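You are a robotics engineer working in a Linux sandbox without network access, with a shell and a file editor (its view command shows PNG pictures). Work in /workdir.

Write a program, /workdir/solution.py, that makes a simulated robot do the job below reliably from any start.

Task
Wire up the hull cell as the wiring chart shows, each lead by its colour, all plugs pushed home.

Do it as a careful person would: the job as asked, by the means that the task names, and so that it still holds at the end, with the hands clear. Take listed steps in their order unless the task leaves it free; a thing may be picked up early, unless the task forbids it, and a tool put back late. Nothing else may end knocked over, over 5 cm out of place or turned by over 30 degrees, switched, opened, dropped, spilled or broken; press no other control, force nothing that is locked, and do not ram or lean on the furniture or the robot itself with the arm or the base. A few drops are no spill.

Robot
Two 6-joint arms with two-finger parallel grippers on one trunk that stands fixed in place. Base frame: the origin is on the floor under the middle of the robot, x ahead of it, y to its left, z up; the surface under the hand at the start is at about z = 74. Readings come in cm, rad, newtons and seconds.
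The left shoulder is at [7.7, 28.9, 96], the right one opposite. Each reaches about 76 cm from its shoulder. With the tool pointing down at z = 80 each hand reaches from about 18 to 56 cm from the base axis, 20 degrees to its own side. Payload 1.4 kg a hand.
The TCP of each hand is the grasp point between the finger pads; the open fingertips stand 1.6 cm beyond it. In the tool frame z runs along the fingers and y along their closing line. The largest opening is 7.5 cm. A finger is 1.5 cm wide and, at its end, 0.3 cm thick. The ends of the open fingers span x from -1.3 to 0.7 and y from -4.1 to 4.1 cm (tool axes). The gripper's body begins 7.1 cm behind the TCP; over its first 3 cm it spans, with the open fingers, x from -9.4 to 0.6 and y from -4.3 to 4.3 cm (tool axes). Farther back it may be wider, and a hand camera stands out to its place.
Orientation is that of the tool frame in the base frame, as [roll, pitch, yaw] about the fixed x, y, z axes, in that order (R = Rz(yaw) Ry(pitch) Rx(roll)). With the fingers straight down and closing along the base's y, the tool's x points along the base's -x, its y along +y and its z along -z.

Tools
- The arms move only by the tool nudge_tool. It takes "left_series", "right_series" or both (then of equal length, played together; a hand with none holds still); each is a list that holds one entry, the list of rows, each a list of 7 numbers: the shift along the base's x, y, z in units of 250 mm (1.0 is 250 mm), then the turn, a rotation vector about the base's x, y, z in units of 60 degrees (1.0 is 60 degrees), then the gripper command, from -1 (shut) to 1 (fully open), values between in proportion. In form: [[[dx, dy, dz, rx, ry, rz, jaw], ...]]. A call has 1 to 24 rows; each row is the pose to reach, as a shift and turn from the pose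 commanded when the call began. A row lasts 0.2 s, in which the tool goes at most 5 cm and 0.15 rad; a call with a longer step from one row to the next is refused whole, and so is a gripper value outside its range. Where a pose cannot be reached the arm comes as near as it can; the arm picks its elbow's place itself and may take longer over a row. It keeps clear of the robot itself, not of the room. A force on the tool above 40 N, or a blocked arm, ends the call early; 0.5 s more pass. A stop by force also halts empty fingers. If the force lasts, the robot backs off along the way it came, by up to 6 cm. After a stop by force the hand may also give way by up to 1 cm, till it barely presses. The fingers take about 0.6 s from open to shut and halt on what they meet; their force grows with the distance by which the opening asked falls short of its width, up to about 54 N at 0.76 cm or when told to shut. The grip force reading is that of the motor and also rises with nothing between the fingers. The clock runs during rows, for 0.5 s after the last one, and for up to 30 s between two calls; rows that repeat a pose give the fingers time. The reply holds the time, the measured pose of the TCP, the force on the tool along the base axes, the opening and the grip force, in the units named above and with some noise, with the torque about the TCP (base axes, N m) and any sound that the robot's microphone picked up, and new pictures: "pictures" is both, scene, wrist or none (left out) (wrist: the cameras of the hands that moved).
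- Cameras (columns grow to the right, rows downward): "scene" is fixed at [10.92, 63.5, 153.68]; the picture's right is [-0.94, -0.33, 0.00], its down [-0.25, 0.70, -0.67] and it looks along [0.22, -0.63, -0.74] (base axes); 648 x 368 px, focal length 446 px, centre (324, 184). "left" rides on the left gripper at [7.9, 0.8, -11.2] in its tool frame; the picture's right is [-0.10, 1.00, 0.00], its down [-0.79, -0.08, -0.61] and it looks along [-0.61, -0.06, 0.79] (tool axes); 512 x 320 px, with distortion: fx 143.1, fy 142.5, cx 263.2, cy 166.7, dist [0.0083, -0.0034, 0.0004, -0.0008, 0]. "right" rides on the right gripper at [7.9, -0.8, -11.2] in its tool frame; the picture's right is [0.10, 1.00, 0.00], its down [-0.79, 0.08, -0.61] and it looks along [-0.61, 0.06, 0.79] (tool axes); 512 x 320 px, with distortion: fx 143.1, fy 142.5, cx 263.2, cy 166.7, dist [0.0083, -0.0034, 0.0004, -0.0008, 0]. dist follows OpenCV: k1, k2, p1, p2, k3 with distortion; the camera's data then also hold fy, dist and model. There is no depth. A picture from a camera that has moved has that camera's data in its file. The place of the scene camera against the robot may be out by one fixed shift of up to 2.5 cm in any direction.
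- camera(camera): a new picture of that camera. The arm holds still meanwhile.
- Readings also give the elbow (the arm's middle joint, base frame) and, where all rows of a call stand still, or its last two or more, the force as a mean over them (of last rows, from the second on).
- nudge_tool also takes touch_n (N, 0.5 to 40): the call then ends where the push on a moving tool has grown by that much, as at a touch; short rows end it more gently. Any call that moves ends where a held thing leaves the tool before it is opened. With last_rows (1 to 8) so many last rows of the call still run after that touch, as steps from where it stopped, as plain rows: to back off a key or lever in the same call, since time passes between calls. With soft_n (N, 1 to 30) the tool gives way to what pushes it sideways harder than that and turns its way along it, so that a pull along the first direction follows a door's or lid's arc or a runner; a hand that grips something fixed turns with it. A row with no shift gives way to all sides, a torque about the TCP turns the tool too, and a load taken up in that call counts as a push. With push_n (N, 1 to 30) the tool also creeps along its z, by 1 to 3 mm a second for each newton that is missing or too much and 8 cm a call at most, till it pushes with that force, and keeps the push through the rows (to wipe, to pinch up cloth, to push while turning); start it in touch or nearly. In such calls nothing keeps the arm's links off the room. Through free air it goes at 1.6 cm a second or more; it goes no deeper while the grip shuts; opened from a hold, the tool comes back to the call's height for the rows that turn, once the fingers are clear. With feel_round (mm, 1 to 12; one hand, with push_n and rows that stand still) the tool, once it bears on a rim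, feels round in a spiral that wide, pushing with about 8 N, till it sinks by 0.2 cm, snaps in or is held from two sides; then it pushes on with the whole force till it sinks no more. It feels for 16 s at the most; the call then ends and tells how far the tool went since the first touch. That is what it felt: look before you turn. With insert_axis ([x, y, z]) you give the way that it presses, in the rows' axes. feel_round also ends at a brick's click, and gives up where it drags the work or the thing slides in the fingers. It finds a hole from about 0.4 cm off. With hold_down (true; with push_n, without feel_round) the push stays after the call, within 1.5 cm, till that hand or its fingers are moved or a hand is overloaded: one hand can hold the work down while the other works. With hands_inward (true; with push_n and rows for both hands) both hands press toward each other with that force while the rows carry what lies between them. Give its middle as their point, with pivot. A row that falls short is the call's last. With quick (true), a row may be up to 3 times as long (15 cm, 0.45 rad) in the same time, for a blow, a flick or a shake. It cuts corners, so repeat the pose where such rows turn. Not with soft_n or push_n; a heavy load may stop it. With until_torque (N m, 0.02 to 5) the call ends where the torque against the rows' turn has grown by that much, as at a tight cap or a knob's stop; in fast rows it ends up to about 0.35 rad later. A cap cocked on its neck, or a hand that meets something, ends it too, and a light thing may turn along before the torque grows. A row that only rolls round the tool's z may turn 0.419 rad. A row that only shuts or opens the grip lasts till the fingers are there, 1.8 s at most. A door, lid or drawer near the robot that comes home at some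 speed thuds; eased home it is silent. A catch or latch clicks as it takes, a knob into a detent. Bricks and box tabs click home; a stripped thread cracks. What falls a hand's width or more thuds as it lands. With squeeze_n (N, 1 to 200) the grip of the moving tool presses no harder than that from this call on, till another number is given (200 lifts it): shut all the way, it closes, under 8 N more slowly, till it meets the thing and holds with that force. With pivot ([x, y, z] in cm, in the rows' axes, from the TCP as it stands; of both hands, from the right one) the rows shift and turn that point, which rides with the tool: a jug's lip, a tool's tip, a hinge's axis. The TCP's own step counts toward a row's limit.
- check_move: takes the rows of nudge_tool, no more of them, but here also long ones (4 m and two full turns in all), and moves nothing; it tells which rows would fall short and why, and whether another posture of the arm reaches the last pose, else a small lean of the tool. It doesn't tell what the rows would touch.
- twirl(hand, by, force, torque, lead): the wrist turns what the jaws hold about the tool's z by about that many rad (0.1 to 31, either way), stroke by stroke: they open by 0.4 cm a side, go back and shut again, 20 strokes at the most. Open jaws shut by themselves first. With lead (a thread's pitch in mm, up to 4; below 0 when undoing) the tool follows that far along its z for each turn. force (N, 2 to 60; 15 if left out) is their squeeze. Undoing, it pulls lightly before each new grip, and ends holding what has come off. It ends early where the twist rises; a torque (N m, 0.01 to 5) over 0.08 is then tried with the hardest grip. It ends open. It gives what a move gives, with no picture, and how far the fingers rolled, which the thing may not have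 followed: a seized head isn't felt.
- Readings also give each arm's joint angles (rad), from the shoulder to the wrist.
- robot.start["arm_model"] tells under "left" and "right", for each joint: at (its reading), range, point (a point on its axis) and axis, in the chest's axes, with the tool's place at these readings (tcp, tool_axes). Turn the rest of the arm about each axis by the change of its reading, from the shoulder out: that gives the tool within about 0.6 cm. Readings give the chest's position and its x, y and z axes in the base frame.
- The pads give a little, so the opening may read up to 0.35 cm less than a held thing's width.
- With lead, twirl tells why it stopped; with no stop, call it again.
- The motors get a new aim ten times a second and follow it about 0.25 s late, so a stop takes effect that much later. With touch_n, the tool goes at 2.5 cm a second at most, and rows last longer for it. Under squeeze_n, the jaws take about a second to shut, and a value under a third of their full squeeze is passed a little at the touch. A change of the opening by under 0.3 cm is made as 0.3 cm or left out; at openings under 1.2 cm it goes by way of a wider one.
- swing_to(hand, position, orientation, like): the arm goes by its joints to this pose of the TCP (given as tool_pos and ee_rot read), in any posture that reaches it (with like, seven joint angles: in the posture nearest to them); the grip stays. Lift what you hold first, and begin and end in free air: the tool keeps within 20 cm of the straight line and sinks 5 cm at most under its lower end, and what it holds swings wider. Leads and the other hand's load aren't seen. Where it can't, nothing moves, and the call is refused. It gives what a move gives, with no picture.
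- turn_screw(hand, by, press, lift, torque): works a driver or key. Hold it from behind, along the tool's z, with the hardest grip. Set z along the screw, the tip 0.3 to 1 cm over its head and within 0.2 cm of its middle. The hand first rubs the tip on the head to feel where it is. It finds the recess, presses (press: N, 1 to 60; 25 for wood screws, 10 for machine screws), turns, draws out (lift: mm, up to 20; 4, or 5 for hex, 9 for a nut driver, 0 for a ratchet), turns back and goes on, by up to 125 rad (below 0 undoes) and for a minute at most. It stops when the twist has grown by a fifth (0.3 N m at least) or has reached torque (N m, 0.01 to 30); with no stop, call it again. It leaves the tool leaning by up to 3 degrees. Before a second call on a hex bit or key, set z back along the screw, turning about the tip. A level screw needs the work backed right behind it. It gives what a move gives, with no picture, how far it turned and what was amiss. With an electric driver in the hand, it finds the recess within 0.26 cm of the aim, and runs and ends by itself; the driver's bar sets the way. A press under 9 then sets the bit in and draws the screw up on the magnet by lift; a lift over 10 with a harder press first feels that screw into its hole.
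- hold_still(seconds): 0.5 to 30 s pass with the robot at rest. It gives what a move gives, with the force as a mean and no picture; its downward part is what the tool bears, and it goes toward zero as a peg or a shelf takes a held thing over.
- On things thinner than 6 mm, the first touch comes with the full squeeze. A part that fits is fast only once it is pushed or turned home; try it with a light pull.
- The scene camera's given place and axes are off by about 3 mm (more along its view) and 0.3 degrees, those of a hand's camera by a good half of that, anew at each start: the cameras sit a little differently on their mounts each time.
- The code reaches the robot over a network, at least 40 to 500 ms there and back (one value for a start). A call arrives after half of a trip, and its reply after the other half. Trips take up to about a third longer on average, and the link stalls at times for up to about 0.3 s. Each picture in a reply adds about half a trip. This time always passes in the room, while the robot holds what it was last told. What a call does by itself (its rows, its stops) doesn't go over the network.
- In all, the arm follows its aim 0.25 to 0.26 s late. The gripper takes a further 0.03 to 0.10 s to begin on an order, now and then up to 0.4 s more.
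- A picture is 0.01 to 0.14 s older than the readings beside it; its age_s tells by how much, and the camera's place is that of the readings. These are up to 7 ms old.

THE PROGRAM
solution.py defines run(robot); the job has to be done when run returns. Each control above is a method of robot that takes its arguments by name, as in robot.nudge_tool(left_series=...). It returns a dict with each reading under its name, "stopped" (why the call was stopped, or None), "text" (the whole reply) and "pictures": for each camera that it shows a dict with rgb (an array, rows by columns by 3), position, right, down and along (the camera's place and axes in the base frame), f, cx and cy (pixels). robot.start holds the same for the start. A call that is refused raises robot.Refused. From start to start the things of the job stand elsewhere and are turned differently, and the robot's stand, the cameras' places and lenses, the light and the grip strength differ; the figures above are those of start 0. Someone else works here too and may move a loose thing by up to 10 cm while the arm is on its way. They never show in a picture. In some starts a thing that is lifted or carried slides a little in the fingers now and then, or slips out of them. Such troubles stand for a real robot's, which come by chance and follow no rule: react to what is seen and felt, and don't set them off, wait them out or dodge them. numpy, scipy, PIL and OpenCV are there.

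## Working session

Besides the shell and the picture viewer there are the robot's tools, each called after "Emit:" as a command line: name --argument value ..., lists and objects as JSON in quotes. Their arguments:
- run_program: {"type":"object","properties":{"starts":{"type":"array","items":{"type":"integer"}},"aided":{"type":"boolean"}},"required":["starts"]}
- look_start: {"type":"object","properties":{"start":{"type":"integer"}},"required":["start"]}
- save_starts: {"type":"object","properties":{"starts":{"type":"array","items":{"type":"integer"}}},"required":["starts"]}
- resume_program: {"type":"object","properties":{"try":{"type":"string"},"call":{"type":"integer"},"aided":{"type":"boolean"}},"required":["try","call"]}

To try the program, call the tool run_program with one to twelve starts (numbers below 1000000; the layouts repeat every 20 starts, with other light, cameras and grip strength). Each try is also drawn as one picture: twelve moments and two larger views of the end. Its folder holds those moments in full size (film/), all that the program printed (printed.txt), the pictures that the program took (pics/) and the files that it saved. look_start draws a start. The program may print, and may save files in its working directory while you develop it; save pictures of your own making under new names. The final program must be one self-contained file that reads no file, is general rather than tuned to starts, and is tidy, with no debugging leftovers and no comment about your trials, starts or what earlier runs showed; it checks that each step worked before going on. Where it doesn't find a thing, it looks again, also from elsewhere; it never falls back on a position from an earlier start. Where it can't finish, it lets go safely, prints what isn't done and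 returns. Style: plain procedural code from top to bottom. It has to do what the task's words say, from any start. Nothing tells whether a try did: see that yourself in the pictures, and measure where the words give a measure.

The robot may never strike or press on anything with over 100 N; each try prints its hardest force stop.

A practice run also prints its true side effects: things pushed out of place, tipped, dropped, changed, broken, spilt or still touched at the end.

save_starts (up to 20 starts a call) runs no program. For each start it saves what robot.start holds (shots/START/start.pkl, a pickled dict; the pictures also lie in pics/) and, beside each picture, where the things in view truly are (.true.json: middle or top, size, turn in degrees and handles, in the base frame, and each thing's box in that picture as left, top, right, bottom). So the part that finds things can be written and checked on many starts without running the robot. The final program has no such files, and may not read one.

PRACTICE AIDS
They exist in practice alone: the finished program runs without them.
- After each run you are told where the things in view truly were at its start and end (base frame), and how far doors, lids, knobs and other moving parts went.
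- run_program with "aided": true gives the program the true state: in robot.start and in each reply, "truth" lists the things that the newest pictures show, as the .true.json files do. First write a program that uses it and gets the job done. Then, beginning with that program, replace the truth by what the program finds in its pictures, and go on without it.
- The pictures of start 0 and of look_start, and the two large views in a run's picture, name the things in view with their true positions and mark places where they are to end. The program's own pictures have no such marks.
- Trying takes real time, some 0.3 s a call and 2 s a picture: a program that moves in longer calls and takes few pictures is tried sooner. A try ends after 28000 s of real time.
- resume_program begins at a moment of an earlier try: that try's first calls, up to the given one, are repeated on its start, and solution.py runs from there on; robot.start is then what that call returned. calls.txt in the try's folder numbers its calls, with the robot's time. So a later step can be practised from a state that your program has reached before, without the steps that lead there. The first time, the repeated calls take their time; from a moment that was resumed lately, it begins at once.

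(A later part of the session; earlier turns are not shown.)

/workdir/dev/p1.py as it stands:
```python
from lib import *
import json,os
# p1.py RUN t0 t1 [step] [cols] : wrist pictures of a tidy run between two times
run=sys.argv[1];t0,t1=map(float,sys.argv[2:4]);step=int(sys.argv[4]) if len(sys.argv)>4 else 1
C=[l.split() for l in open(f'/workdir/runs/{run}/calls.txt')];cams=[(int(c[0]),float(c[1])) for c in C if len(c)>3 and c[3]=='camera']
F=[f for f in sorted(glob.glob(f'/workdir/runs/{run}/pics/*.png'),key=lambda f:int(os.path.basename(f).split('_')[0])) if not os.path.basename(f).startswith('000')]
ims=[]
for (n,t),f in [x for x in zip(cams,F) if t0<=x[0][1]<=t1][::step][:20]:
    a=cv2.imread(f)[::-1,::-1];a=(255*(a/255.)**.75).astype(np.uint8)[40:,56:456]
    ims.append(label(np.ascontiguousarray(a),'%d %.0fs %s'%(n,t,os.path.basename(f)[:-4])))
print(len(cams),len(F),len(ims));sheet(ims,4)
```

```bash
cd /workdir && sed -n 1000,1560p solution.py
```

```text
        shake(job, hand, arm["aim"], 11, 1)
        arm.update(aim=arm["joints"], stopped=bool(arm["held"]))


def settle(job, hand, goal, tolerance):
    """Bring the tool exactly to a nearby goal in free air, and learn how far the joints droop there."""
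    arm = job["arms"][hand]
    joints = joints_for(job, hand, goal, arm["joints"], 0)
    if joints is None:
        raise Trouble("a pose is out of reach")
    if distance_between(tool_pose(job, hand), goal) > 3:
        slide(job, hand, goal)
    for _ in range(3):
        shake(job, hand, joints + arm["droop"], 13, 4)
        arm["droop"] = np.clip(arm["droop"] + 0.6 * (joints - arm["joints"]), -2 * FRICTION, 2 * FRICTION)
        if distance_between(tool_pose(job, hand), goal) < tolerance:
            return
    if distance_between(tool_pose(job, hand), goal) > 1:
        raise Trouble("the hand didn't get there")


def set_fingers(job, hand, opening, squeeze=200):
    job["arms"][hand]["opening"] = opening
    nudge(job, hand, [np.zeros(6)] * 3, squeeze_n=squeeze)


def look(job, hand, search=()):
    """Take a picture with a hand's camera, and learn from the sockets that it shows."""
    if job["arms"][hand]["joints"][2] < 1.3:
        take_in(job, job["robot"].hold_still(seconds=0.8))
    view = job["view"] = new_view(job, hand, job["robot"].camera(camera=hand)["pictures"][hand])
    sight_sockets(job, view, search)
    return view


# ---------------------------------------------------------------- getting to know the bench

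def rise(job, hand, height=84.0):
    """Lift the hand, slanting away from what stands close by."""
    tool, boxes = tool_pose(job, hand), obstacles(job, hand)
    points, up = hand_points(job["arms"][hand]["opening"]), height - tool[2, 3]
    if up > 1.5:
        goals = [shifted(tool, (slant * up, 0, up)) for slant in (0, 0.4, -0.4, 0.8, -0.8)]
        slide(job, hand, max(goals, key=lambda goal: min(
            [1.5] + [clearance(between(tool, goal, share), points, boxes) for share in (0.3, 0.6, 1)])))
    find_aim(job, hand)


def park(job, hand):
    if SIDE[hand] * tool_pose(job, hand)[1, 3] < 40 or tool_pose(job, hand)[2, 3] < 97:
        rise(job, hand)
        travel(job, hand, hand_pose((27, 44 * SIDE[hand], 101), -20 * DEG * SIDE[hand]))


def look_from(job, hand, goal, search=()):
    """The view from goal, or None if the hand can't get there."""
    try:
        park(job, OTHER[hand])
        rise(job, hand)
        job["arms"][hand]["opening"] = 7.5
        travel(job, hand, goal)
    except Trouble as trouble:
        return None
    return look(job, hand, search)


def survey(job):
    """Find the devices, and by the sight of their sockets from many postures how the arms truly stand."""
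    prior, covariance, sightings = job["state"].copy(), job["covariance"], []
    for hand in HANDS:
        offsets = []
        for x, y, z, yaw, tilt in ((30, 12, 94, 0, 45), (32, -10, 94, -10, 40), (32, 0, 96, -30, 25),
                                   (34, 16, 94, 25, 35), (35, 14, 85, -25, 45), (35, -6, 85, 0, 45),
                                   (32, -14, 88, -55, 40)):
            view = look_from(job, hand, hand_pose((x, y * SIDE[hand], z), yaw * SIDE[hand] * DEG, tilt * DEG), DEVICES)
            if view:
                sightings.append(view["sighting"])
                offsets.append(finger_offset(view))
        offset = np.median([offset for offset in offsets if offset is not None] or [0])
        job["arms"][hand]["mount"] = shifted(job["arms"][hand]["mount"], (0, -offset, 0))
    if len(job["found"]) < len(DEVICES):
        raise Trouble("a device is not to be seen")
    absorb(job, sightings, np.r_[prior[:18], job["state"][18:]], covariance)


def edges_in(job, view):
    """The x and the y at which the light table top gives way to the darker floor, toward the robot and on the right."""
    xs, ys = np.arange(40, 12, -0.5), np.arange(5, -55, -0.5)
    spots = np.stack(np.meshgrid(xs, ys, TABLE, indexing="ij"), -1)[:, :, 0]
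    bright = sample(cv2.morphologyEx(view["bright"], cv2.MORPH_CLOSE, np.ones((13, 13))), pixels_of(view, spots))
    bright, edges = np.ma.array(bright, mask=~in_sight(job, view, spots, 70)), []
    for lines, places in ((bright[:, ys > -20].T, xs), (bright[xs > 25], ys)):
        fall = np.r_[np.ma.median(lines[:, 4:] / (lines[:, :-4] + 0.01), axis=0).filled(1), 0]
        first = np.argmax(fall < 0.72)
        edges.append(places[first + 2 + np.argmin(fall[first:first + 5])])
    return edges


def find_edges(job):
    for y in (-12, -18, -6):
        view = look_from(job, "right", hand_pose((31, y, 90), -80 * DEG))
        if view:
            job["edges"] = edges_in(job, view)
            note_plugs(job, view)
            return


def is_missing(job, colour):
    return len(free_sockets(job, colour)) > len(loose_plugs(job, colour))


def hand_for(job, y):
    """The hand to look with at y: the one that is at work, if it reaches so far."""
    hand = min(HANDS, key=lambda hand: tool_pose(job, hand)[2, 3])
    return hand if SIDE[hand] * y > -12 else OTHER[hand]


def look_over(job, chance):
    """Look from where most is to be seen of the ground, each spot of which counts by its chance."""
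    view, options = dict(job["view"], gap=7.5), []
    chance = chance * np.where(is_on_table(job, GROUND), 1, 0.01)
    for station in itertools.product(range(28, 47, 6), range(-32, 49, 8), (0, 45, -45, 85, -85)):
        tool = hand_pose((*station[:2], 85), station[2] * DEG)
        view.update(tool=tool, camera=tool @ job["arms"][view["hand"]]["mount"])
        gain = chance[in_sight(job, dict(view, covers=hand_covers(view)), GROUND, 30)].sum()
        gain /= 1 + job["stations"][-12:].count(station)
        options += [(gain / (50 + distance_between(tool, tool_pose(job, hand))), station, hand, tool) for hand in HANDS]
    options = (option for option in sorted(options, key=lambda option: -option[0])
               if can_stand(job, option[2], [option[3]], 7.5, 3))
    for _, station, hand, tool in itertools.islice(options, 4):
        job["stations"].append(station)
        view = look_from(job, hand, tool)
        if view:
            note_plugs(job, view)
            return


def search(job, colours):
    """Take one more look for plugs of these colours."""
    leads = [job["leads"][colour] for colour in colours]
    look_over(job, sum(lead["chance"] / lead["chance"].sum() for lead in leads))
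    for lead in leads:
        lead["looks"] += 1


# ---------------------------------------------------------------- choosing what to do next

def new_grip(skew, tilt, lean, firm=False, back=False, high=0.0):
    """A way to take a plug. The closing fingers take out the skew; only a firm grip serves for plugging in."""
    return {"skew": skew * DEG, "tilt": tilt * DEG, "lean": lean * DEG, "firm": firm, "back": back, "high": high,
            "opening": 3.0 + abs(skew) / 25, "bite": BITE if firm else 0.0,
            "cost": (skew / 25) ** 2 + abs(lean) / 10 + (0 if firm else abs(tilt) / 40 + high)}


def firm_grips():
    return [new_grip(skew, 46, lean, True) for skew in (0, 12, -12, 25, -25) for lean in (0, 15, -15)]


def shifting_grips():
    return [new_grip(skew, tilt, lean, False, back, high)
            for skew in (0, 20, -20, 40, -40) for tilt in (0, 20, -15, -30, 40) for lean in (0, 15, -15, 30, -30)
            for back in (False, True) for high in ((0, 0.55) if lean == 0 else (0,))]


def grasp_pose(plug, grip):
    """The tool's pose with the fingertips astride the plug, and the plug's pose in the tool once they shut."""
    spot, yaw = carry(plug, (-grip["bite"], 0, 0)), heading(plug) + grip["skew"]
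    facing = yaw + np.pi * grip["back"]
    tool = hand_pose((0, 0, 0), facing, grip["tilt"], grip["lean"])
    tool = shifted(tool, spot - carry(tool, (-0.3, 0, 1.0)))
    lowest = carry(tool, np.vstack(finger_shape(2 * HALF)))[:, 2].min()
    leaning = turn((0, 0, facing)) @ turn((grip["lean"], 0, 0))
    tool = shifted(tool, leaning[:, 2] * (spot[2] - HALF + grip["high"] - lowest) / leaning[2, 2])
    taken = pose(spot, leaning @ turn((0, 0, yaw - facing)) @ turn((0, -np.arcsin(plug[2, 0]), 0)))
    return tool, inverse(tool) @ taken @ pose((grip["bite"], 0, 0))


def usual_grip():
    """The pose in the tool of a plug that was taken firmly as it lay flat."""
    return grasp_pose(flat_pose(0, 0, TABLE + HALF, 0), firm_grips()[0])[1]


def lifted(tool, height, ahead=0.0):
    """The tool's pose moved up and forward within the plane between the fingers."""
    onward = np.cross(tool[:3, 1], (0, 0, 1))
    onward /= np.linalg.norm(onward)
    return shifted(tool, ahead * onward + height * np.cross(onward, tool[:3, 1]))


def can_stand(job, hand, tools, gap, margin=0.7):
    """Whether the hand can take all these poses with ease and without touching anything."""
    boxes, joints = obstacles(job, hand)[:-1], None
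    if any(clearance(tool, hand_points(gap), boxes) < margin for tool in tools):
        return False
    for tool in tools:
        joints = joints_for(job, hand, tool, joints, 0.06)
        if joints is None or joints[2] < 0.35 or deck_gap(job, hand, joints) < 1:
            return False
    return True


def hover_pose(job, hand, plug, grip):
    """A pose from which the camera looks closely and steeply down on the plug; or None."""
    for share in (0.3, 0.65, 1):
        tool = lifted(grasp_pose(plug, dict(grip, tilt=share * grip["tilt"]))[0], 8, 2)
        if can_stand(job, hand, [tool], grip["opening"]):
            return tool
    return None


def other_things(plug, points):
    """How much there is of anything but the plug's own lead at each point, from 0 to 1; nan where it is hidden."""
    view = plug["view"]
    pixels = pixels_of(view, points)
    tones = [sample(view["tone"][colour], pixels, np.nan) for colour in CHART if colour != plug["colour"]]
    return np.where(outside(view["covers"], pixels) > 1, np.max(tones, axis=0), np.nan)


def clutter(job, plug, grip):
    """How much of other things lies where the fingertips come down: up to 1 for cords, more for another plug."""
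    x, y, _ = carry(plug["pose"], (-grip["bite"], 0, 0))
    frame = flat_pose(x, y, TABLE + 0.4, heading(plug["pose"]) + grip["skew"])
    finger = grip["opening"] / 2
    zone = np.array(list(itertools.product(np.linspace(-1.5, 1.0, 8), np.linspace(0.9, finger + 0.4, 6), [0])))
    worst = max(np.nan_to_num(other_things(plug, carry(frame, zone * (1, side, 1)))).mean() for side in (1, -1))
    swept = (frame, (-2.2, -finger - 0.9, -1), (1.7, finger + 0.9, 1))
    axis = np.linspace((-BODY - SLEEVE, 0, 0), (BODY + PIN, 0, 0), 10)
    near = sum(box_distance(carry(other["pose"], axis), swept).min() < 0
               for other in foreign_plugs(job, plug["colour"]))
    return min(3 * worst, 1) * (0.3 if grip["high"] else 1) + 0.6 * near


def likeness(grip, other):
    """How much alike two grips are, from 0 to 1."""
    steps = {"skew": 25 * DEG, "lean": 15 * DEG, "tilt": 60 * DEG, "high": 0.55}
    return max(1 - sum(abs(grip[key] - other[key]) / step for key, step in steps.items()), 0)


def misses_at(job, plug):
    return [miss for miss in job["misses"] if is_same(miss["plug"], plug)]


def choose_grip(job, hand, plug, grips, margin=0.7):
    """The cheapest of the grips that the hand can manage, as a step; or None."""
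    misses = [miss for miss in misses_at(job, plug) if miss["hand"] == hand and not miss["socket"]]
    kinds = {(grip["skew"], grip["high"]): grip for grip in grips}
    mess = {kind: clutter(job, plug, grip) if "view" in plug else 0 for kind, grip in kinds.items()}
    costs = [grip["cost"] + (9 if grip["firm"] else 5) * mess[grip["skew"], grip["high"]]
             + sum(1 + 2 * likeness(miss["grip"], grip) for miss in misses if miss["grip"]["firm"] == grip["firm"])
             for grip in grips]
    for k in np.argsort(costs, kind="stable"):
        tool = grasp_pose(plug["pose"], grips[k])[0]
        if can_stand(job, hand, [tool, lifted(tool, 5)], grips[k]["opening"], margin):
            hover = hover_pose(job, hand, plug["pose"], grips[k])
            if hover is not None:
                return {"cost": costs[k], "hand": hand, "plug": plug, "grip": grips[k], "hover": hover, "socket": None}
    return None


def socket_cost(job, hand, socket):
    """How awkward it is for the hand to push a plug into the socket; None if it can't."""
    neighbours = [box for device, box in zip(DEVICES, device_boxes(job)) if device != SOCKETS[socket][0]]
    joints = None
    for place in ((-6.5, 0, 3), (-2.1, 0, -2), (1, 0, 0)):
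        tool = seated_pose(job, socket) @ pose(place) @ inverse(usual_grip())
        joints = joints_for(job, hand, tool, joints, 0.1)
        if joints is None or joints[2] < 0.7 or clearance(tool, hand_points(2 * HALF), neighbours) < -1.5:
            return None
    misses = sum((miss["hand"], miss["socket"]) == (hand, socket) for miss in job["misses"])
    return 3 * max(1.3 - joints[2], 0) + 1.5 * misses


def socket_costs(job, colour):
    costs = {(hand, socket): socket_cost(job, hand, socket) for hand in HANDS for socket in free_sockets(job, colour)}
    return {key: cost for key, cost in costs.items() if cost is not None}


def crowding(job, plug, socket):
    """How near to the loops of the finished leads the lead's other plug will come to lie."""
    others = [other for other in loose_plugs(job, plug["colour"]) if other is not plug]
    span = [seated_pose(job, taken)[1, 3] for taken in job["plugged"]]
    if not others or not span:
        return 0
    y, reach = seated_pose(job, socket)[1, 3], LEAD_LENGTH[plug["colour"]] - 6
    end = np.clip(others[0]["pose"][1, 3], y - reach, y + reach)
    return np.clip(8 - max(end - max(span), min(span) - end), 0, 12) / 5


def shove_risk(job, plug, spot, share):
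    """How far the stiff cord may push the lead's other plug out of bounds when this one is carried to spot.

    That plug goes forward by up to the given share of what the two come nearer.
    """
    colour = plug["colour"]
    if anchor_of(job, colour) is not None:
        return 0
    behind = plug["pose"] @ flat_pose(-LEAD_LENGTH[colour], 0, 0, np.pi)
    others = [other["pose"] for other in loose_plugs(job, colour) if not is_same(other, plug)]
    other = min(others, key=lambda other: distance_between(other, behind), default=behind)
    push = share * max(distance_between(plug["pose"], other) - np.linalg.norm((spot - other[:3, 3])[:2]), 0)
    x, y, _ = carry(other, (push, 0, 0))
    return np.clip(max(max(job["edges"][0], 17) + 3 - x, job["edges"][1] + 3 - y, y - job["span"][1] - 6), 0, push)


def plugging_steps(job, plug, sockets, margin=0.7):
    """For each hand the best way to take the plug straight to a socket; sockets holds what each costs."""
    steps, natural = [], free_sockets(job, plug["colour"])[0 if plug["pose"][1, 0] > 0 else -1]
    for hand in HANDS:
        costs = [(cost + 2.5 * (socket != natural), socket) for (by, socket), cost in sockets.items() if by == hand]
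        step = choose_grip(job, hand, plug, firm_grips(), margin) if costs else None
        if step:
            steps.append(dict(step, socket=min(costs)[1], cost=step["cost"] + min(costs)[0], grip_cost=step["cost"]))
    return steps


def steps_for(job, plug, sockets):
    """The ways to plug it in or, where it can't be gripped well as it lies, to shift it first.

    A step without a hand stands for drawing it out by its cord.
    """
    steps = plugging_steps(job, plug, sockets)
    best = min(steps, key=lambda step: step["grip_cost"], default={"cost": 0, "grip_cost": np.inf})
    lead = job["leads"][plug["colour"]]
    price = 2.5 + lead["shifts"]
    if best["grip_cost"] > price:
        price += max(best["cost"] - best["grip_cost"], 0)
        shifts = [choose_grip(job, hand, plug, shifting_grips()) for hand in HANDS]
        steps += [dict(step, cost=step["cost"] + price) for step in shifts if step]
        if lead["tugs"] < 6:
            steps.append({"cost": price + 2.9 + 1.5 * lead["tugs"], "hand": None, "plug": plug, "socket": None})
    return [dict(step, sockets=sockets) for step in steps]


def clearing_steps(job, step):
    """The ways to shift a plug that would lie under the step's socket or be buried by the lead's loop."""
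    colour, steps = step["plug"]["colour"], []
    for plug in job["loose"] if step["socket"] else []:
        buried = plug["colour"] != colour and loop_gap(job, colour, plug["pose"]) < 4.5
        tries = len(misses_at(job, plug)) + job["leads"][plug["colour"]]["shifts"]
        if plug is not step["plug"] and (buried or is_under(job, plug["pose"], step["socket"])) and tries < 4:
            steps += steps_for(job, plug, {})
    return steps


def loop_gap(job, colour, frame):
    """How far a plug lies from where the lead's loop will rest on the table once it is plugged in."""
    angles = np.linspace(0, np.pi, 21)[:, None]
    bulge = (-7 - 12 * np.sin(angles)) * (1, 0, 0)
    left, right = (carry(socket_pose(job["state"], socket), bulge) for socket in CHART[colour])
    return np.linalg.norm((left + (right - left) * (1 - np.cos(angles)) / 2 - frame[:3, 3])[:, :2], axis=1).min()


def is_under(job, frame, socket):
    ahead, side, _ = carry(inverse(socket_pose(job["state"], socket)), frame[:3, 3])
    return ahead > -9 and abs(side) < 5


def anchor_of(job, colour):
    """Where the cord leaves the lead's other plug if that is plugged in, or None."""
    taken = [socket for socket in CHART[colour] if socket in job["plugged"]]
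    return carry(seated_pose(job, taken[0]), (-BODY - SLEEVE - 2, 0, 0)) if taken else None


def tether(job, colour):
    """The spot where the lead is held fast, or None, and how far its loose plug can go from there."""
    anchor, lead = anchor_of(job, colour), job["leads"][colour]
    if lead["caught"] is None:
        return anchor, LEAD_LENGTH[colour]
    if anchor is None:
        return lead["caught"], lead["long_end"] + 1
    return lead["caught"], LEAD_LENGTH[colour] + 4 - np.linalg.norm(lead["caught"] - anchor)


def place_cost(job, plug, frame):
    """How poor a spot frame is for the plug: far off, crowded, or where a loop will come to lie."""
    colour, move = plug["colour"], frame[:3, 3] - plug["pose"][:3, 3]
    anchor, length = tether(job, colour)
    if anchor is not None:
        now, then = (np.linalg.norm(carry(place, (-6, 0, 0)) - anchor) for place in (plug["pose"], frame))
        if then > max(length - 9, now):
            return np.inf
    if np.linalg.norm(move) < 4 or any(is_under(job, frame, socket) for socket in SOCKETS):
        return np.inf
    patch = np.stack(np.meshgrid(np.linspace(-4, 4, 11), np.linspace(-5, 5, 21), -0.4), -1).reshape(-1, 3)
    things = np.nan_to_num(other_things(plug, carry(frame, patch)), nan=0.025)
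    cost = 42 * np.average(things, weights=np.exp(-0.5 * (patch ** 2).sum(1) / 2.6 ** 2))
    cost += 4 * shove_risk(job, plug, frame[:3, 3], 1)
    if anchor is not None:    # a slack cord bends and pushes the plug about
        cost += max(length - 11 - np.linalg.norm(frame[:3, 3] - anchor), 0) / 5
    cord = np.linspace(carry(frame, (2, 0, 0)), carry(plug["pose"], (-18, 0, 0)), 12)
    cost += sum(max(5 - np.linalg.norm(cord - other["pose"][:3, 3], axis=1).min(), 0)
                for other in job["loose"] if other is not plug)
    earlier = job["order"][:job["order"].index(colour)]
    for other in CHART:
        if other in earlier or (other != colour and anchor_of(job, other) is not None):
            cost += np.clip(8 - loop_gap(job, other, frame), 0, 8) / 1.5
    return cost + (np.linalg.norm(move) + max(-move @ plug["pose"][:3, 0], 0) + 2 * max(move[0], 0)) / 10


def sprung_back(job, plug, frame):
    """The pose that a cord which is fast at its other end gives the plug when that is let go at frame."""
    anchor = tether(job, plug["colour"])[0]
    pulls = [] if anchor is None else [np.arctan2(*(frame[:3, 3] - anchor)[1::-1]), heading(plug["pose"])]
    return frame @ flat_pose(0, 0, 0, 0.3 * sum(wrapped(pull - heading(frame)) for pull in pulls))


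def place_for(job, step):
    """The tool's pose for laying the plug on a clear spot, if possible one where it can be gripped firmly."""
    hand, plug, grip = step["hand"], step["plug"], step["grip"]
    sockets, places, best = socket_costs(job, plug["colour"]), [], (np.inf, None)
    (near, right), (low, high) = job["edges"], job["span"]
    ys = np.arange(max(right + 6, low - 7), min(high, max(33, plug["pose"][1, 3])), 3)
    for x, y in itertools.product(np.arange(max(near + 5, 24), 49, 3), ys):
        for swing in (0, 30, -30, 60, -60, 90, -90) if abs(y - plug["pose"][1, 3]) < 27 else ():
            frame = flat_pose(x, y, TABLE + HALF, heading(plug["pose"]) + swing * DEG)
            places.append((place_cost(job, plug, frame) + abs(swing) / 90, frame))
    for cost, frame in sorted(places, key=lambda place: place[0])[:400]:
        tool = grasp_pose(frame @ flat_pose(0, 0, 0, -grip["skew"]), grip)[0]
        if cost < best[0] and can_stand(job, hand, [tool, lifted(tool, 7)], grip["opening"], 1.5):
            steps = plugging_steps(job, {"colour": plug["colour"], "pose": sprung_back(job, plug, frame)}, sockets, 2.5)
            cost += min([0.5 * step["grip_cost"] for step in steps], default=3 + abs(frame[0, 3] - 33) / 5)
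            best = min(best, (cost, tool), key=lambda entry: entry[0])
    if best[1] is None:
        raise Trouble("there is no place for the plug")
    return best[1]


def leads_in_order(job):
    """The unfinished leads. One that is begun comes first; one that keeps failing has to wait, and is given up."""
    misses = {colour: [miss for miss in job["misses"] if miss["plug"]["colour"] == colour] for colour in CHART}
    setbacks = {colour: job["leads"][colour]["shifts"] + sum(4 if miss["socket"] else 1 for miss in misses[colour])
                for colour in CHART}
    colours = [colour for colour in job["order"] if free_sockets(job, colour) and setbacks[colour] < 26]
    return sorted(colours, key=lambda colour: (len(misses[colour]) // 5, len(free_sockets(job, colour))))


def is_cornered(job, plug):
    """Whether the plug lies so near a device, the deck or the edge that moving its cord might take it out of reach."""
    spot = plug["pose"][:3, 3]
    room = min(spot[0] - max(job["edges"][0] - 1, 15), *(box_distance(spot, box) for box in device_boxes(job)))
    return len(misses_at(job, plug)) < 3 and room < 6


def best_step(job, plug, sockets):
    """The best thing to do with a plug, counting what becomes of the lead's other plug; as a list of one or none.

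    Of a lead that is caught under a device, the short end has to wait.
    """
    caught = job["leads"][plug["colour"]]["caught"]
    is_short = caught is not None and np.linalg.norm(plug["pose"][:3, 3] - caught) < 16
    steps = [] if is_short and anchor_of(job, plug["colour"]) is None else steps_for(job, plug, sockets)
    for step in steps:
        step["cost"] += 10 * max(0.7 - plug["share"], 0)
        if step["socket"]:
            spot = carry(seated_pose(job, step["socket"]), (-9, 0, 0))
            step["cost"] += crowding(job, plug, step["socket"]) + min(shove_risk(job, plug, spot, 0.6), 4)
        else:
            step["cost"] += 1
    return sorted(steps, key=lambda step: step["cost"])[:1]


def plan(job):
    """The next step: a plug, a hand, a grip and, unless it is only to be shifted, a socket. None if there is none.

    A lead of which only one plug can be gripped is hoisted by that one, which brings the other into the open.
    """
    for colour in leads_in_order(job):
        sockets = socket_costs(job, colour)
        steps = [step for plug in loose_plugs(job, colour) for step in best_step(job, plug, sockets)]
        handy = [step for step in steps if step["hand"]]
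        cornered = [step for step in handy if is_cornered(job, step["plug"])]
        if steps:
            best = min(cornered or handy or steps, key=lambda step: step["cost"])
            best["hoist"] = len(handy) < 2 and anchor_of(job, colour) is None and job["leads"][colour]["caught"] is None
            return min(clearing_steps(job, best), key=lambda step: step["cost"], default=best)
    return None


# ---------------------------------------------------------------- picking a plug up and putting it down

def touch_down(job, hand, tool):
    """Lower the fingertips gently from just above till they rest on the table."""
    arm = job["arms"][hand]
    joints = joints_for(job, hand, tool, arm["joints"], 0)
    if joints is None:
        raise Trouble("a pose is out of reach")
    with contextlib.suppress(Trouble):    # a stop means that they are there
        shake(job, hand, joints + arm["droop"], 17, 14)


def hover(job, step):
    hand = step["hand"]
    park(job, OTHER[hand])
    job["arms"][hand]["opening"] = step["grip"]["opening"]
    if distance_between(tool_pose(job, hand), step["hover"]) > 4:
        rise(job, hand)
    travel(job, hand, step["hover"])


def go_to_plug(job, step):
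    """See the plug from close by. Returns the step as it is best done then, or None if the plug isn't there."""
    hand, plug = step["hand"], step["plug"]
    hover(job, step)
    forget(job, plug)
    found = [other for other in note_plugs(job, look(job, hand)) if other["colour"] == plug["colour"]]
    if not any(is_same(other, plug) for other in found):
        job["decoys"].append(plug)
    near = min(found, key=lambda other: other["range"], default=None)
    if near is None or near["range"] > CLOSE:
        return None
    steps = steps_for(job, near, step["sockets"])
    best = min(steps, key=lambda step: step["cost"] + 1.5 * (step["hand"] != hand), default=None)
    if best is None or best["hand"] != hand:
        raise Trouble("this hand can't take the plug well")
    return best


def propped(plug, pitch, roll):
    """The pose of the plug, as it was seen from above, if it rests on the table with this pitch and roll."""
    spot, eye = plug["pose"][:3, 3], plug["view"]["camera"][:3, 3]
    frame = pose(spot, turn((0, 0, heading(plug["pose"]))) @ turn((0, pitch, 0)) @ turn((roll, 0, 0)))
    depth = TABLE - carry(frame, np.vstack(plug_shape()))[:, 2].min()
    return shifted(frame, depth * (eye - spot) / (eye[2] - spot[2]))


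def fit_lying(view, plug):
    """The plug as a close view shows it, or None. It mostly lies flat, but a cord may prop it up or twist it."""
    def fit(frame, prior):
        shifts = itertools.product([0], np.arange(-0.9, 0.91, 0.3), np.arange(-0.6, 0.61, 0.3))
        start = best_start(view, plug["colour"], frame, shifts, view["covers"])
        return fit_plug(view, plug["colour"], start, prior, view["covers"])

    flat = fit(plug["pose"], plug["doubt"] + doubt(0.1, 0.3, 0.25, 0.02, 0.02, 0.03))
    stances = [(-28, 0), (-14, 0), (0, 0), *itertools.product((6, 16), (0, 28, -28))]
    fits = [fit(propped(plug, *np.radians(stance)), doubt(0.3, 0.3, 0.25, 0.15, 0.1, 0.05)) for stance in stances]
    fits = [flat] + [other for other in fits if other and other["share"] > 0.6]
    return max(fits, key=lambda other: other["edges"] * other["share"] * (1.25 if other is flat else 1) if other else 0)


def see_lying(job, hand, plug):
    """The plug's pose as seen with the fingertips just above it."""
    view = dict(without_shadows(look(job, hand)), hiders=set(CHART) - {plug["colour"], "black"})
    close = fit_lying(view, plug)
    if close is None or close["share"] < 0.3:
        forget(job, plug)
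        raise Trouble("the plug isn't where it was")
    return shifted(close["pose"], (0, 0, max(TABLE + HALF / 2 - close["pose"][2, 3], 0)))    # never deep in the table


def suited_grip(job, hand, lying, grip):
    """The grip, tilted and leant along with a plug that doesn't lie flat, as far as there is room."""
    dip, twist = nose_down(lying), roll_of(lying) * (-1 if grip["back"] else 1)
    tilts = [grip["tilt"] - dip] * bool(grip["firm"] and dip > 4 * DEG) + [grip["tilt"]]
    leans = [0.5 * twist] * bool(abs(twist) > 20 * DEG) + [grip["lean"]]
    for tilt, lean in itertools.product(tilts, leans):
        suited = dict(grip, tilt=tilt, lean=lean)
        tool = grasp_pose(lying, suited)[0]
        if suited == grip or can_stand(job, hand, [tool, lifted(tool, 3)], grip["opening"]):
            return suited
    return grip
```

```bash
cd /workdir && sed -n 1560,2119p solution.py
```

```text
def just_above(tool, grip):
    return lifted(tool, 2.0 + grip["opening"] / 2 * abs(np.sin(grip["lean"])))


def take_hold(job, hand, colour, grip, tail):
    """Note that the hand holds a lead: by its plug, or by the cord with that much of it beyond the fingers."""
    anchor, length = tether(job, colour)
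    job["arms"][hand]["held"] = {"colour": colour, "grip": grip, "anchor": anchor, "tail": tail,
                                 "range": length - 4 - tail, "from": tool_pose(job, hand)}
    job["leads"][colour]["looks"], job["views"] = 0, []


def pick(job, step):
    """Take the plug that the hand hovers over, and lift it."""
    hand, plug, grip = step["hand"], step["plug"], step["grip"]
    arm, tool = job["arms"][hand], grasp_pose(plug["pose"], grip)[0]
    arm["opening"] = grip["opening"]
    travel(job, hand, lifted(tool, 5))
    slide(job, hand, just_above(lifted(tool, 0.2), grip))
    lying = see_lying(job, hand, plug)
    grip = suited_grip(job, hand, lying, grip)
    tool, held = grasp_pose(lying, grip)
    settle(job, hand, just_above(tool, grip), 0.3)
    touch_down(job, hand, lifted(tool, 0.0 if grip["high"] else -0.25))
    error = difference(tool, tool_pose(job, hand))[:3]
    forget(job, plug)
    set_fingers(job, hand, 0, 10)    # gently first, since a hard pinch on two plugs flicks one away
    widest = 1.46 if grip["firm"] else 1.75 if grip["lean"] else 1.5
    if 1.0 < arm["gap"] < (2.0 if abs(roll_of(lying)) > 20 * DEG else widest + 0.05):
        set_fingers(job, hand, 0)
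    if not 1.0 < arm["gap"] < widest:
        raise Trouble("the fingers didn't shut on the plug alone")
    take_hold(job, hand, plug["colour"], held @ pose(error @ (tool @ held)[:3, :3] * (1, 0, 0.7)), 0)
    rise(job, hand, 83 if grip["firm"] else 81)
    check_hold(job, hand)
    if step["socket"]:
        check_pitch(arm["held"])


def check_pitch(held):
    """With the plug askew in the fingers, they would meet the panel or the camera would meet the table."""
    dip = nose_down(inverse(usual_grip()) @ held["grip"])
    if not -8 * DEG < dip < 10 * DEG:
        raise Trouble("the plug sits askew in the fingers")


def check_hold(job, hand):
    arm = job["arms"][hand]
    if arm["gap"] < 0.9 and not arm["held"]["tail"]:
        raise Trouble("the plug has slipped out")


def see_held(job, view):
    """Measure how the held plug sits in the fingers. Glare can hide its top, so a big change needs a clear match."""
    held = job["arms"][view["hand"]]["held"]
    frame, fits = view["tool"] @ held["grip"], []
    across = 0.01 if held["colour"] == "black" else 0.06    # black doesn't show against the fingers
    prior = doubt(0.1, across, 0.2, 0.02, 0.015, 0.01)
    for pitch, lift in itertools.product(np.radians([0, 8, -8, 16, -16]), (0, -0.35, 0.35, -0.7)):
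        fit = fit_plug(view, held["colour"], frame @ pose((0, 0, lift), turn((0, pitch, 0))), prior, [])
        if fit:
            change = inverse(frame) @ fit["pose"]
            fits.append((fit["share"] - 1.5 * abs(pitch) - 0.4 * abs(change[2, 3]), change))
    if not fits:
        raise Trouble("the held plug is not to be seen")
    held["grip"] = held["grip"] @ max(fits, key=lambda fit: fit[0])[1]
    check_pitch(held)


def put_down(job, hand, tool):
    """Lay what is held on the table with the hand at this pose."""
    arm = job["arms"][hand]
    travel(job, hand, lifted(tool, 5))
    check_hold(job, hand)
    slide(job, hand, lifted(tool, 1.8))
    touch_down(job, hand, lifted(tool, 0.1))
    set_fingers(job, hand, 3.2)
    expect_plug(job, arm["held"]["colour"], tool[:3, 3])
    arm["held"] = None
    slide(job, hand, lifted(tool, 9))
    note_plugs(job, look(job, hand))


# ---------------------------------------------------------------- drawing a plug out by its cord

def find_caught(job):
    """Note of each lead that runs under a device, whose feet hold it there, where its shorter end comes out."""
    for (plug, other), box in itertools.product(itertools.permutations(job["loose"], 2), device_boxes(job)):
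        line = np.linspace(plug["pose"][:3, 3], other["pose"][:3, 3], 60)
        depth = box_distance(line + (0, 0, 4), box)
        if plug["colour"] == other["colour"] and depth.min() < -1.7 and 0 < depth.argmin() < 20:
            spot = line[np.argmax(depth < 0)]
            job["leads"][plug["colour"]].update(caught=spot, long_end=np.linalg.norm(line[-1] - spot))


def draw_through(job, hand, goal):
    """Draw as much of a caught lead through as it takes to reach goal or, given None, all of its slack.

    Pulling steeply upward leaves the device standing.
    """
    colour, tool = job["arms"][hand]["held"]["colour"], tool_pose(job, hand)
    lead, (spot, length) = job["leads"][colour], tether(job, colour)
    if lead["caught"] is None or anchor_of(job, colour) is None:
        return
    length = length if goal is None else min(np.linalg.norm(goal[:3, 3] - spot), length)
    if length > lead["drawn"] + 1:
        nearest = min(DEVICES, key=lambda device: np.linalg.norm(device_pose(job["state"], device)[:3, 3] - spot))
        loosen_device(job, nearest, 1, 5 * DEG)
        way = np.array([-0.54, 0.1 * np.sign(tool[1, 3] - spot[1]), 0.83])
        slide(job, hand, pose(spot + (length + 3) * way, tool[:3, :3]))    # the arm gives by about 3 cm
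        check_hold(job, hand)
        lead["drawn"] = length


def hanging_pose(job, hand, socket):
    """A pose of the hand from which the held lead hangs freely over a clear spot, a good way off the socket."""
    colour, shoulder = job["arms"][hand]["held"]["colour"], job["arms"][hand]["points"][0]

    def cost(frame):
        loops = sum(max(7 - loop_gap(job, other, frame), 0) for other in CHART if anchor_of(job, other) is not None)
        plugs = sum(max(9 - distance_between(frame, plug["pose"]), 0) for plug in foreign_plugs(job, colour))
        slack = abs(LEAD_LENGTH[colour] - 4 - distance_between(frame, seated_pose(job, socket)))
        under = any(is_under(job, frame, other) for other in SOCKETS)
        return loops + plugs + slack / 3 + abs(frame[0, 3] - 30) / 2 + 10 * under

    ys = np.arange(job["edges"][1] + 9, min(job["span"][1], 30), 3)
    frames = sorted((flat_pose(x, y, TABLE, 0) for x in (27, 30, 33) for y in ys), key=cost)
    for frame, tilt in itertools.product(frames, (90, 70, 110)):
        yaw = np.arctan2(*(frame[:3, 3] - shoulder)[1::-1])
        tool = hand_pose(carry(frame @ flat_pose(0, 0, 0, yaw), (3, 0, LEAD_LENGTH[colour] + 7)), yaw, tilt * DEG)
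        if can_stand(job, hand, [tool], 2 * HALF):
            return tool, frame[:3, 3]
    raise Trouble("there is no room to lift the lead")


def hoist(job, hand, socket):
    """Lift the held plug till the lead's other plug leaves the table; on the way to the socket it is let down again."""
    with contextlib.suppress(Trouble):    # the other plug can still be drawn out by its cord
        tool, spot = hanging_pose(job, hand, socket)
        travel(job, hand, tool)
        take_in(job, job["robot"].hold_still(seconds=2))
        colour = job["arms"][hand]["held"]["colour"]
        expect_plug(job, colour, spot)
        job["loose"] = foreign_plugs(job, colour)
    check_hold(job, hand)


def toward(stretch, spot):
    """The stretch of cord, turned to point along the cord toward spot."""
    backward = carry(inverse(stretch["pose"]), spot)[0] < 0
    return dict(stretch, pose=stretch["pose"] @ flat_pose(0, 0, 0, np.pi * backward))


def other_end(job, colour, plug):
    """Where the lead's other end is, or else the middle of the table."""
    others = [other["pose"][:3, 3] for other in loose_plugs(job, colour) if other is not plug]
    return next(spot for spot in (anchor_of(job, colour), *others, np.array([35, 0, TABLE])) if spot is not None)


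def cord_end(stretches, start):
    """Where a plug that is not to be seen probably lies: beyond where its cord from start was last seen."""
    last = max(stretches, key=lambda stretch: np.linalg.norm(stretch["pose"][:3, 3] - start))
    return carry(toward(last, start)["pose"], (-10, 0, 0))


def cord_step(job, stretches, end):
    """The best way to take hold of the cord not far from its end; or None."""
    grips = [grip for grip in shifting_grips() if not (grip["skew"] or grip["high"]) and abs(grip["lean"]) < 20 * DEG]
    spots, steps = [plug["pose"][:3, 3] for plug in job["loose"]] + [end], []
    for stretch in sorted(stretches, key=lambda stretch: np.linalg.norm(stretch["pose"][:3, 3] - end)):
        tail, *gaps = (np.linalg.norm(stretch["pose"][:3, 3] - spot) for spot in [end] + spots)
        fresh = all(distance_between(stretch["pose"], step["plug"]["pose"]) > 1.4 for step in steps)
        if tail < 32 and min(gaps) > 5.5 and fresh:
            choices = [choose_grip(job, hand, toward(stretch, end), grips, 1.5) for hand in HANDS]
            steps += [dict(step, cost=step["cost"] + tail / 3) for step in choices if step]
    return min(steps, key=lambda step: step["cost"], default=None)


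def trailing(start, goal, end):
    """The pose in which the plug at end comes to lie when its cord is drawn from start to goal."""
    tail = np.linalg.norm(end - start)
    for spot in np.linspace(start, goal, 12):
        end = spot + (end - spot) * min(tail / np.linalg.norm(end - spot), 1)
    return flat_pose(*end[:2], TABLE + HALF, np.arctan2(*(end - goal)[1::-1]))


def cord_place(job, step, end):
    """The tool's pose to which the cord is to be drawn, and where that leaves its plug."""
    start, colour, places = step["plug"]["pose"][:3, 3], step["plug"]["colour"], []
    (anchor, length), tail, (near, right) = tether(job, colour), np.linalg.norm(end - start), job["edges"]
    xs, ys = np.arange(max(near + 5, 24), 49, 3), np.arange(right + 6, min(job["span"][1], 33), 3)
    for x, y in itertools.product(xs, ys):
        move = np.array([x - start[0], y - start[1], 0])
        frame, lying = shifted(step["plug"]["pose"], move), trailing(start, start + move, end)
        slack = anchor is None or np.linalg.norm(start + move - anchor) < max(
            length - 6 - 1.3 * tail, np.linalg.norm(start - anchor))
        if slack and move @ (end - start) < 0 and np.linalg.norm(move) < 28 and np.linalg.norm(lying[:3, 3] - end) > 4:
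            cost = abs(lying[0, 3] - 32) + max(right + 10 - lying[1, 3], lying[1, 3] - 33, 0) + np.linalg.norm(move) / 5
            cost += 3 * sum(is_under(job, place, socket) for place in (frame, lying) for socket in SOCKETS)
            places.append((cost + 3 * shove_risk(job, step["plug"], start + move, 1), frame, lying))
    grips = [dict(step["grip"], lean=share * step["grip"]["lean"], tilt=share * step["grip"]["tilt"])
             for share in (0, 0.5, 1)]
    for (_, frame, lying), grip in itertools.product(sorted(places, key=lambda place: place[0]), grips):
        tool = grasp_pose(frame, grip)[0]
        if can_stand(job, step["hand"], [tool, lifted(tool, 7)], step["grip"]["opening"], 1.5):
            return tool, lying
    raise Trouble("there is no room to draw the cord")


def draw_cord(job, step, end):
    """Grip the cord, draw it to a clear place and lay it down."""
    hand, grip, colour, frame = step["hand"], step["grip"], step["plug"]["colour"], step["plug"]["pose"]
    hover(job, step)
    frames = [stretch["pose"] for stretch in cords_in(job, without_shadows(look(job, hand)), colour)]
    near = min(frames, key=lambda other: distance_between(other, frame), default=None)
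    if near is None or distance_between(near, frame) > 3:
        raise Trouble("the cord isn't where it was")
    frame[:3, 3] -= near[:3, 1] * carry(inverse(near), frame[:3, 3])[1]
    (tool, held), (goal, lying) = grasp_pose(frame, grip), cord_place(job, step, end)
    travel(job, hand, lifted(tool, 5))
    settle(job, hand, lifted(tool, 2.8), 0.3)
    touch_down(job, hand, lifted(tool, -0.25))
    set_fingers(job, hand, 0)
    if job["arms"][hand]["gap"] < 0.08:
        raise Trouble("the fingers missed the cord")
    take_hold(job, hand, colour, held, 1.3 * np.linalg.norm(end - frame[:3, 3]))
    job["loose"] = [plug for plug in job["loose"]
                    if plug["colour"] != colour or np.linalg.norm(plug["pose"][:3, 3] - end) > 8]
    rise(job, hand, 80)
    put_down(job, hand, goal)
    expect_plug(job, colour, lying[:3, 3])


def tug(job, colour, plug):
    """Draw a plug into the open that can't be gripped where it lies or, given as None, can't be seen."""
    job["leads"][colour]["tugs"] += 1
    start = other_end(job, colour, plug)
    end = plug["pose"][:3, 3] if plug else GROUND[job["leads"][colour]["chance"].argmax()]
    for share in (0.25, 0.6):
        look_over(job, ground_near(end + share * (start - end)))
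        if not plug and not is_missing(job, colour):
            return
        stretches = [stretch for view in job["views"][-8:] for stretch in cords_in(job, view, colour)]
        end = cord_end(stretches, start) if stretches and not plug else end
        step = cord_step(job, stretches, end)
        if step:
            try:
                draw_cord(job, step, end)
            except Trouble as trouble:
                job["misses"].append(step)
                free_hand(job, step)
            return


# ---------------------------------------------------------------- pushing a plug home

# Pitch and yaw about the pin, in degrees, that are tried when a plug wedges in its socket.
TWISTS = [(0, 0), (2.5, 0), (-2.5, 0), (0, 2.2), (0, -2.2), (5, 0), (-5, 0),
          (2.5, 2.2), (2.5, -2.2), (-2.5, -2.2), (-2.5, 2.2), (0, 4.4), (0, -4.4)]


def plugging_pose(job, hand, socket, place, twist=(0, 0)):
    """The tool's pose when the held plug lies along the socket's axis, at place from its seat."""
    tip = pose((BODY + PIN, 0, 0))
    plug = seated_pose(job, socket) @ tip @ pose(place, turn(np.r_[0, twist] * DEG)) @ inverse(tip)
    return plug @ inverse(job["arms"][hand]["held"]["grip"])


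def pin_place(job, hand, socket):
    """How far the held plug's pin is from where it is when seated, in the device's axes."""
    plug = inverse(seated_pose(job, socket)) @ tool_pose(job, hand) @ job["arms"][hand]["held"]["grip"]
    return carry(plug, (BODY + PIN, 0, 0)) - (BODY + PIN, 0, 0)


def press(job, hand, socket, place, force, rows=12, twist=(0, 0)):
    """Aim the joints so that with the pin at place they give just that force, and the plug stays straight."""
    arm = job["arms"][hand]
    joints = joints_for(job, hand, plugging_pose(job, hand, socket, place, twist), arm["joints"], 0)
    if joints is not None:
        tool, slope = jacobian(arm, joints)
        force = seated_pose(job, socket)[:3, :3] @ force
        lever = carry(tool @ arm["held"]["grip"], (BODY, 0, 0)) - tool[:3, 3]
        torque = slope.T @ np.r_[force, np.cross(lever, force)] / 100
        with contextlib.suppress(Trouble):    # a stop only ends this push
            shake(job, hand, joints + arm["droop"] + torque / STIFFNESS, rows, 2)
    check_hold(job, hand)
    return pin_place(job, hand, socket)


def standing_back(job, hand, socket, side, height):
    """The tool's pose with the pin some way before the socket, as far as the robot's deck leaves room."""
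    for back in (6.4, 5.5, 4.7, 4.0, 3.4, 2.9):
        tool = plugging_pose(job, hand, socket, (-back, side, height))
        joints = joints_for(job, hand, tool, margin=-0.1)
        room = clearance(tool, hand_points(2 * HALF), [SLAB])
        if room > 1.2 and (joints is None or deck_gap(job, hand, joints) > 1.2):
            break
    return tool


def stand_before(job, hand, socket, side, height):
    if distance_between(tool_pose(job, hand), standing_back(job, hand, socket, side, height)) > 2:
        travel(job, hand, standing_back(job, hand, socket, side, max(height, 3)))
    slide(job, hand, standing_back(job, hand, socket, side, height))
    check_hold(job, hand)


def sight_socket(job, hand, socket):
    """See the device's sockets and the held plug in one picture."""
    device, sighted = SOCKETS[socket][0], False
    stand_before(job, hand, socket, 0, -0.5)
    for side, height in ((0, -0.5), (7, 7), (-7, 7), (4, 12), (-4, 12), (0, -1.7)):
        with contextlib.suppress(Trouble):    # another place will do
            stand_before(job, hand, socket, side, height)
        check_hold(job, hand)
        view = look(job, hand)
        track_device(job, view, device)
        see_held(job, view)
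        sighted |= sockets_seen(view, device) > 1
        if sighted and is_known(job, device):
            break
    if not sighted:
        raise Trouble("the socket is not to be seen")


def line_up(job, hand, socket):
    """Bring the plug level before the socket, with the pin just clear of the panel."""
    if np.linalg.norm(pin_place(job, hand, socket)) < 3:
        slide(job, hand, standing_back(job, hand, socket, 0, 0))
    sight_socket(job, hand, socket)
    stand_before(job, hand, socket, 0, -0.5)
    settle(job, hand, plugging_pose(job, hand, socket, (-PIN - 1.2, 0, -2.0)), 0.5)
    see_held(job, look(job, hand))
    settle(job, hand, plugging_pose(job, hand, socket, (-PIN - 1.0, 0, 0)), 0.25)


def likeliest_spot(tried, spread):
    """Where the hole most likely is, given where the pin has stood on the panel."""
    spots = np.array(list(itertools.product(np.arange(-0.7, 0.71, 0.05), repeat=2)))
    chance = np.exp(-0.5 * ((spots / spread) ** 2).sum(1))
    for spot in tried:
        chance *= 1 - 0.9 * np.exp(-0.5 * ((spots - spot) ** 2).sum(1) / 0.15 ** 2)
    return spots[chance.argmax()]


def has_snapped(job):
    return any("snap" in sound for sound in job["sounds"])


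def find_hole(job, hand, socket):
    """Rub the pin lightly over the panel till a firmer push makes it sink in.

    Returns how deep the panel's face lies, and whether the pin is in.
    """
    tried, depths, target, lead, face = [], [], np.zeros(2), np.zeros(2), np.inf
    place = press(job, hand, socket, (0.3 - PIN, 0, 0), (1, 0, 0))
    for _ in range(12):
        lead = np.clip(lead + 0.6 * (target - place[1:]), -0.6, 0.6)
        place = press(job, hand, socket, (place[0] + 0.2, *(target + lead)), (1, 0, 0))
        pushed = press(job, hand, socket, place + (0.2, 0, 0), (12, 0, -3), 8)
        face = min(face, place[0])
        sunk = pushed[0] > min(face + 0.5, np.median(depths or [np.inf]) + 0.3)
        still = len(tried) > 1 and np.abs(place[1:] - tried[-2]).max() < 0.1
        stuck = still and min(pushed[0], *depths[-2:]) > face + 0.3
        if sunk or stuck or has_snapped(job):
            return face, True
        tried.append(place[1:])
        depths.append(pushed[0])
        target = likeliest_spot(tried, 0.2)
        if max(depths) > face + 0.5:    # the face lies nearer than it seemed, so the pin was in the hole there
            target = tried.pop(np.argmax(depths))
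            depths.remove(max(depths))
    return face, False


def push_home(job, hand, socket, face):
    """Push till the plug snaps in. Where it wedges, ease off, turn it a little about the pin and push again.

    Bearing down as well keeps a light device from sliding.
    """
    rounds = [((0, 0), (17, 21, 24))] + [(twist, (24,)) for twist in TWISTS[1:]]
    rounds += [(twist, (28,)) for twist in TWISTS[:5]]
    place = pin_place(job, hand, socket)
    for twist, forces in rounds:
        if len(forces) == 1:
            place = press(job, hand, socket, place, (4, 0, 0), 7, twist)
        depth = place[0]
        for force in forces:
            if has_snapped(job):
                return
            depth = press(job, hand, socket, (depth + 0.2, *place[1:]), (force, 0, -10), 6, twist)[0]
            if not 0.55 < depth - face < 2.4 or has_snapped(job):
                return
        place = np.r_[depth - 0.2, place[1:]]


def draw_out(job, hand, socket, face):
    """Work the pin out of the socket without dragging the device along. Whether it is out."""
    place = pin_place(job, hand, socket)
    for force, twist in itertools.product(((-6, 0, 1.5), (-10, 0, -3)), TWISTS):
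        if place[0] < face - 0.3:
            return True
        place = press(job, hand, socket, place - (0.3, 0, 0), force, 7, twist)
    return False


def plug_in(job, hand, socket):
    """Carry the held plug to the socket, push it home and let go of it."""
    for _ in range(2):
        line_up(job, hand, socket)
        job["sounds"] = []
        face, entered = find_hole(job, hand, socket)
        if entered:
            push_home(job, hand, socket, face)
        place = press(job, hand, socket, pin_place(job, hand, socket) - (0.3, 0, 0), (0, 0, 0), 6)
        slid = max(place[0] - face - PIN - 0.2, 0)
        loosen_device(job, SOCKETS[socket][0], 0.1 + slid, (0.7 + 5 * slid + 2 * (not has_snapped(job))) * DEG)
        if has_snapped(job) or not draw_out(job, hand, socket, face):
            job["plugged"].add(socket)
            job["wedged"] |= set() if has_snapped(job) else {socket}
            job["arms"][hand]["held"] = None
            set_fingers(job, hand, 3.0)
            slide(job, hand, shifted(tool_pose(job, hand), seated_pose(job, socket)[:3, :3] @ (-3, 0, 5)))
            return
    raise Trouble("the plug won't go in")


# ---------------------------------------------------------------- the job

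def free_hand(job, step):
    """After a step that failed: lay down what the hand still holds, open it and lift it clear."""
    hand, arm = step["hand"], job["arms"][step["hand"]]
    for attempt in range(4):
        try:
            tool = tool_pose(job, hand)
            if arm["held"] and attempt < 3 and clearance(tool, hand_points(2 * HALF), device_boxes(job)) < 4:
                slide(job, hand, shifted(tool, (-5, 0, 1)))
            if arm["held"] and arm["gap"] > 0.9 and attempt < 2:
                rise(job, hand, 82)
                put_down(job, hand, arm["held"]["from"] if attempt else place_for(job, step))
            if arm["held"]:
                expect_plug(job, arm["held"]["colour"], tool[:3, 3])
                arm["held"] = None
            if arm["opening"] < 3:
                set_fingers(job, hand, max(arm["gap"] + 1.5, 3.2))
            rise(job, hand)
            return
        except Trouble as trouble:
            print("While freeing the", hand, "hand:", trouble)


def take_step(job, step):
    hand, colour, socket = step["hand"], step["plug"]["colour"], None
    try:
        closer = go_to_plug(job, step)
        if closer is None:
            return
        step = dict(closer, hoist=step.get("hoist"))
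        place = None if step["socket"] else place_for(job, step)
        pick(job, step)
        draw_through(job, hand, place)
        socket = step["socket"]
        if socket:
            if step["hoist"]:
                hoist(job, hand, socket)
            plug_in(job, hand, socket)
            for plug in loose_plugs(job, colour):    # the cord has moved it
                forget(job, plug)
        else:
            job["leads"][colour]["shifts"] += 1
            put_down(job, hand, place)
    except Trouble as trouble:
        job["misses"].append(dict(step, socket=socket))
        free_hand(job, step)


def check_plugs(job):
    """Look at the plugs in their sockets, and strike out those that are seen not to be there."""
    unseen, empty = set(job["plugged"]), []
    body = np.array(list(itertools.product((-1.3, -0.7, -0.1), (-0.3, 0.3), [0])))
    for (ahead, side), device in itertools.product(((-7, 0), (-9, 7), (-9, -7)), DEVICES):
        if unseen & set(sockets_of(device)):
            frame = device_pose(job["state"], device) @ pose((ahead, side, 14))
            view = look_from(job, hand_for(job, frame[1, 3]), hand_pose(frame[:3, 3], heading(frame), 5 * DEG))
            if view:
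                view = without_shadows(dict(view, covers=hand_covers(view)))
                for socket in sorted(unseen):
                    points = carry(seated_pose(job, socket), body)
                    tone = sample(view["tone"][SOCKETS[socket][1]], pixels_of(view, points)).mean()
                    if tone > 0.6 and in_sight(job, view, points, 40).all():
                        unseen.remove(socket)
                    empty += [socket] * bool(tone < 0.4 and in_sight(job, view, points, 28).all())
    job["plugged"] -= {socket for socket in unseen if empty.count(socket) > 1}


def take_stock(job):
    """Find all plugs. The leads that lie nearest to the devices are to come first,
    so that cords are drawn over one another as little as may be."""
    find_edges(job)
    for _ in range(18):
        missing = [colour for colour in CHART if is_missing(job, colour)]
        if missing:
            search(job, missing)
    job["order"].sort(key=lambda colour: -np.mean([plug["pose"][0, 3] for plug in loose_plugs(job, colour)] or [50]))
    ys = [plug["pose"][1, 3] for plug in job["loose"]] + [socket_pose(job["state"], socket)[1, 3] for socket in SOCKETS]
    xs = [plug["pose"][0, 3] for plug in job["loose"]]
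    job["edges"] = [min(job["edges"][0], *xs, 30), min(job["edges"][1], *ys)]
    job["span"] = min(ys), max(ys)    # where the table is known to be free
    find_caught(job)
    for lead in job["leads"].values():
        lead["looks"] = 0


def wire_up(job):
    """Plug in lead after lead, searching for a plug wherever one is missing."""
    for _ in range(200):
        if not leads_in_order(job):
            check_plugs(job)
            if not leads_in_order(job):
                return
        colours = leads_in_order(job)
        missing = [colour for colour in colours if is_missing(job, colour) and job["leads"][colour]["looks"] < 20]
        urgent = colours[0] in missing and job["leads"][colours[0]]["looks"] < 8
        step = None if urgent else plan(job)
        lost = [colour for colour in missing if job["leads"][colour]["looks"] > 5 + 2 * job["leads"][colour]["tugs"]
                and not loose_plugs(job, colour)]
        if lost:
            tug(job, lost[0], None)
        elif step and step["hand"] is None:
            tug(job, step["plug"]["colour"], step["plug"])
        elif step:
            take_step(job, step)
        elif missing:
            search(job, missing[:1] if urgent else missing)
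        else:
            return


def run(robot):
    job = new_job(robot)
    try:
        survey(job)
        take_stock(job)
        wire_up(job)
    except Trouble as trouble:
        print("Had to stop:", trouble)
    for hand in HANDS:
        try:
            park(job, hand)
        except Trouble as trouble:
            print("The", hand, "hand is not parked:", trouble)
    for socket, (device, colour, _) in SOCKETS.items():
        if socket not in job["plugged"]:
            print("Not done: there is no", colour, "plug in", socket, "of the", device)
        elif socket in job["wedged"]:
            print("Not done: the", colour, "plug in", socket, "of the", device, "is not pushed home")
    if len(job["plugged"] - job["wedged"]) == len(SOCKETS):
        print("All leads are wired as the chart shows, and each plug has snapped home.")
```

```bash
cd /workdir && awk '{print $4}' runs/049_start112/calls.txt | sort | uniq -c; grep -c camera runs/049_start112/calls.txt; PYTHONPATH=dev:$PYTHONPATH python dev/p1.py 049_start112 100 620 2
```

```text
    172 camera
     31 hold_still
    689 nudge_tool
172
172 172 16
```

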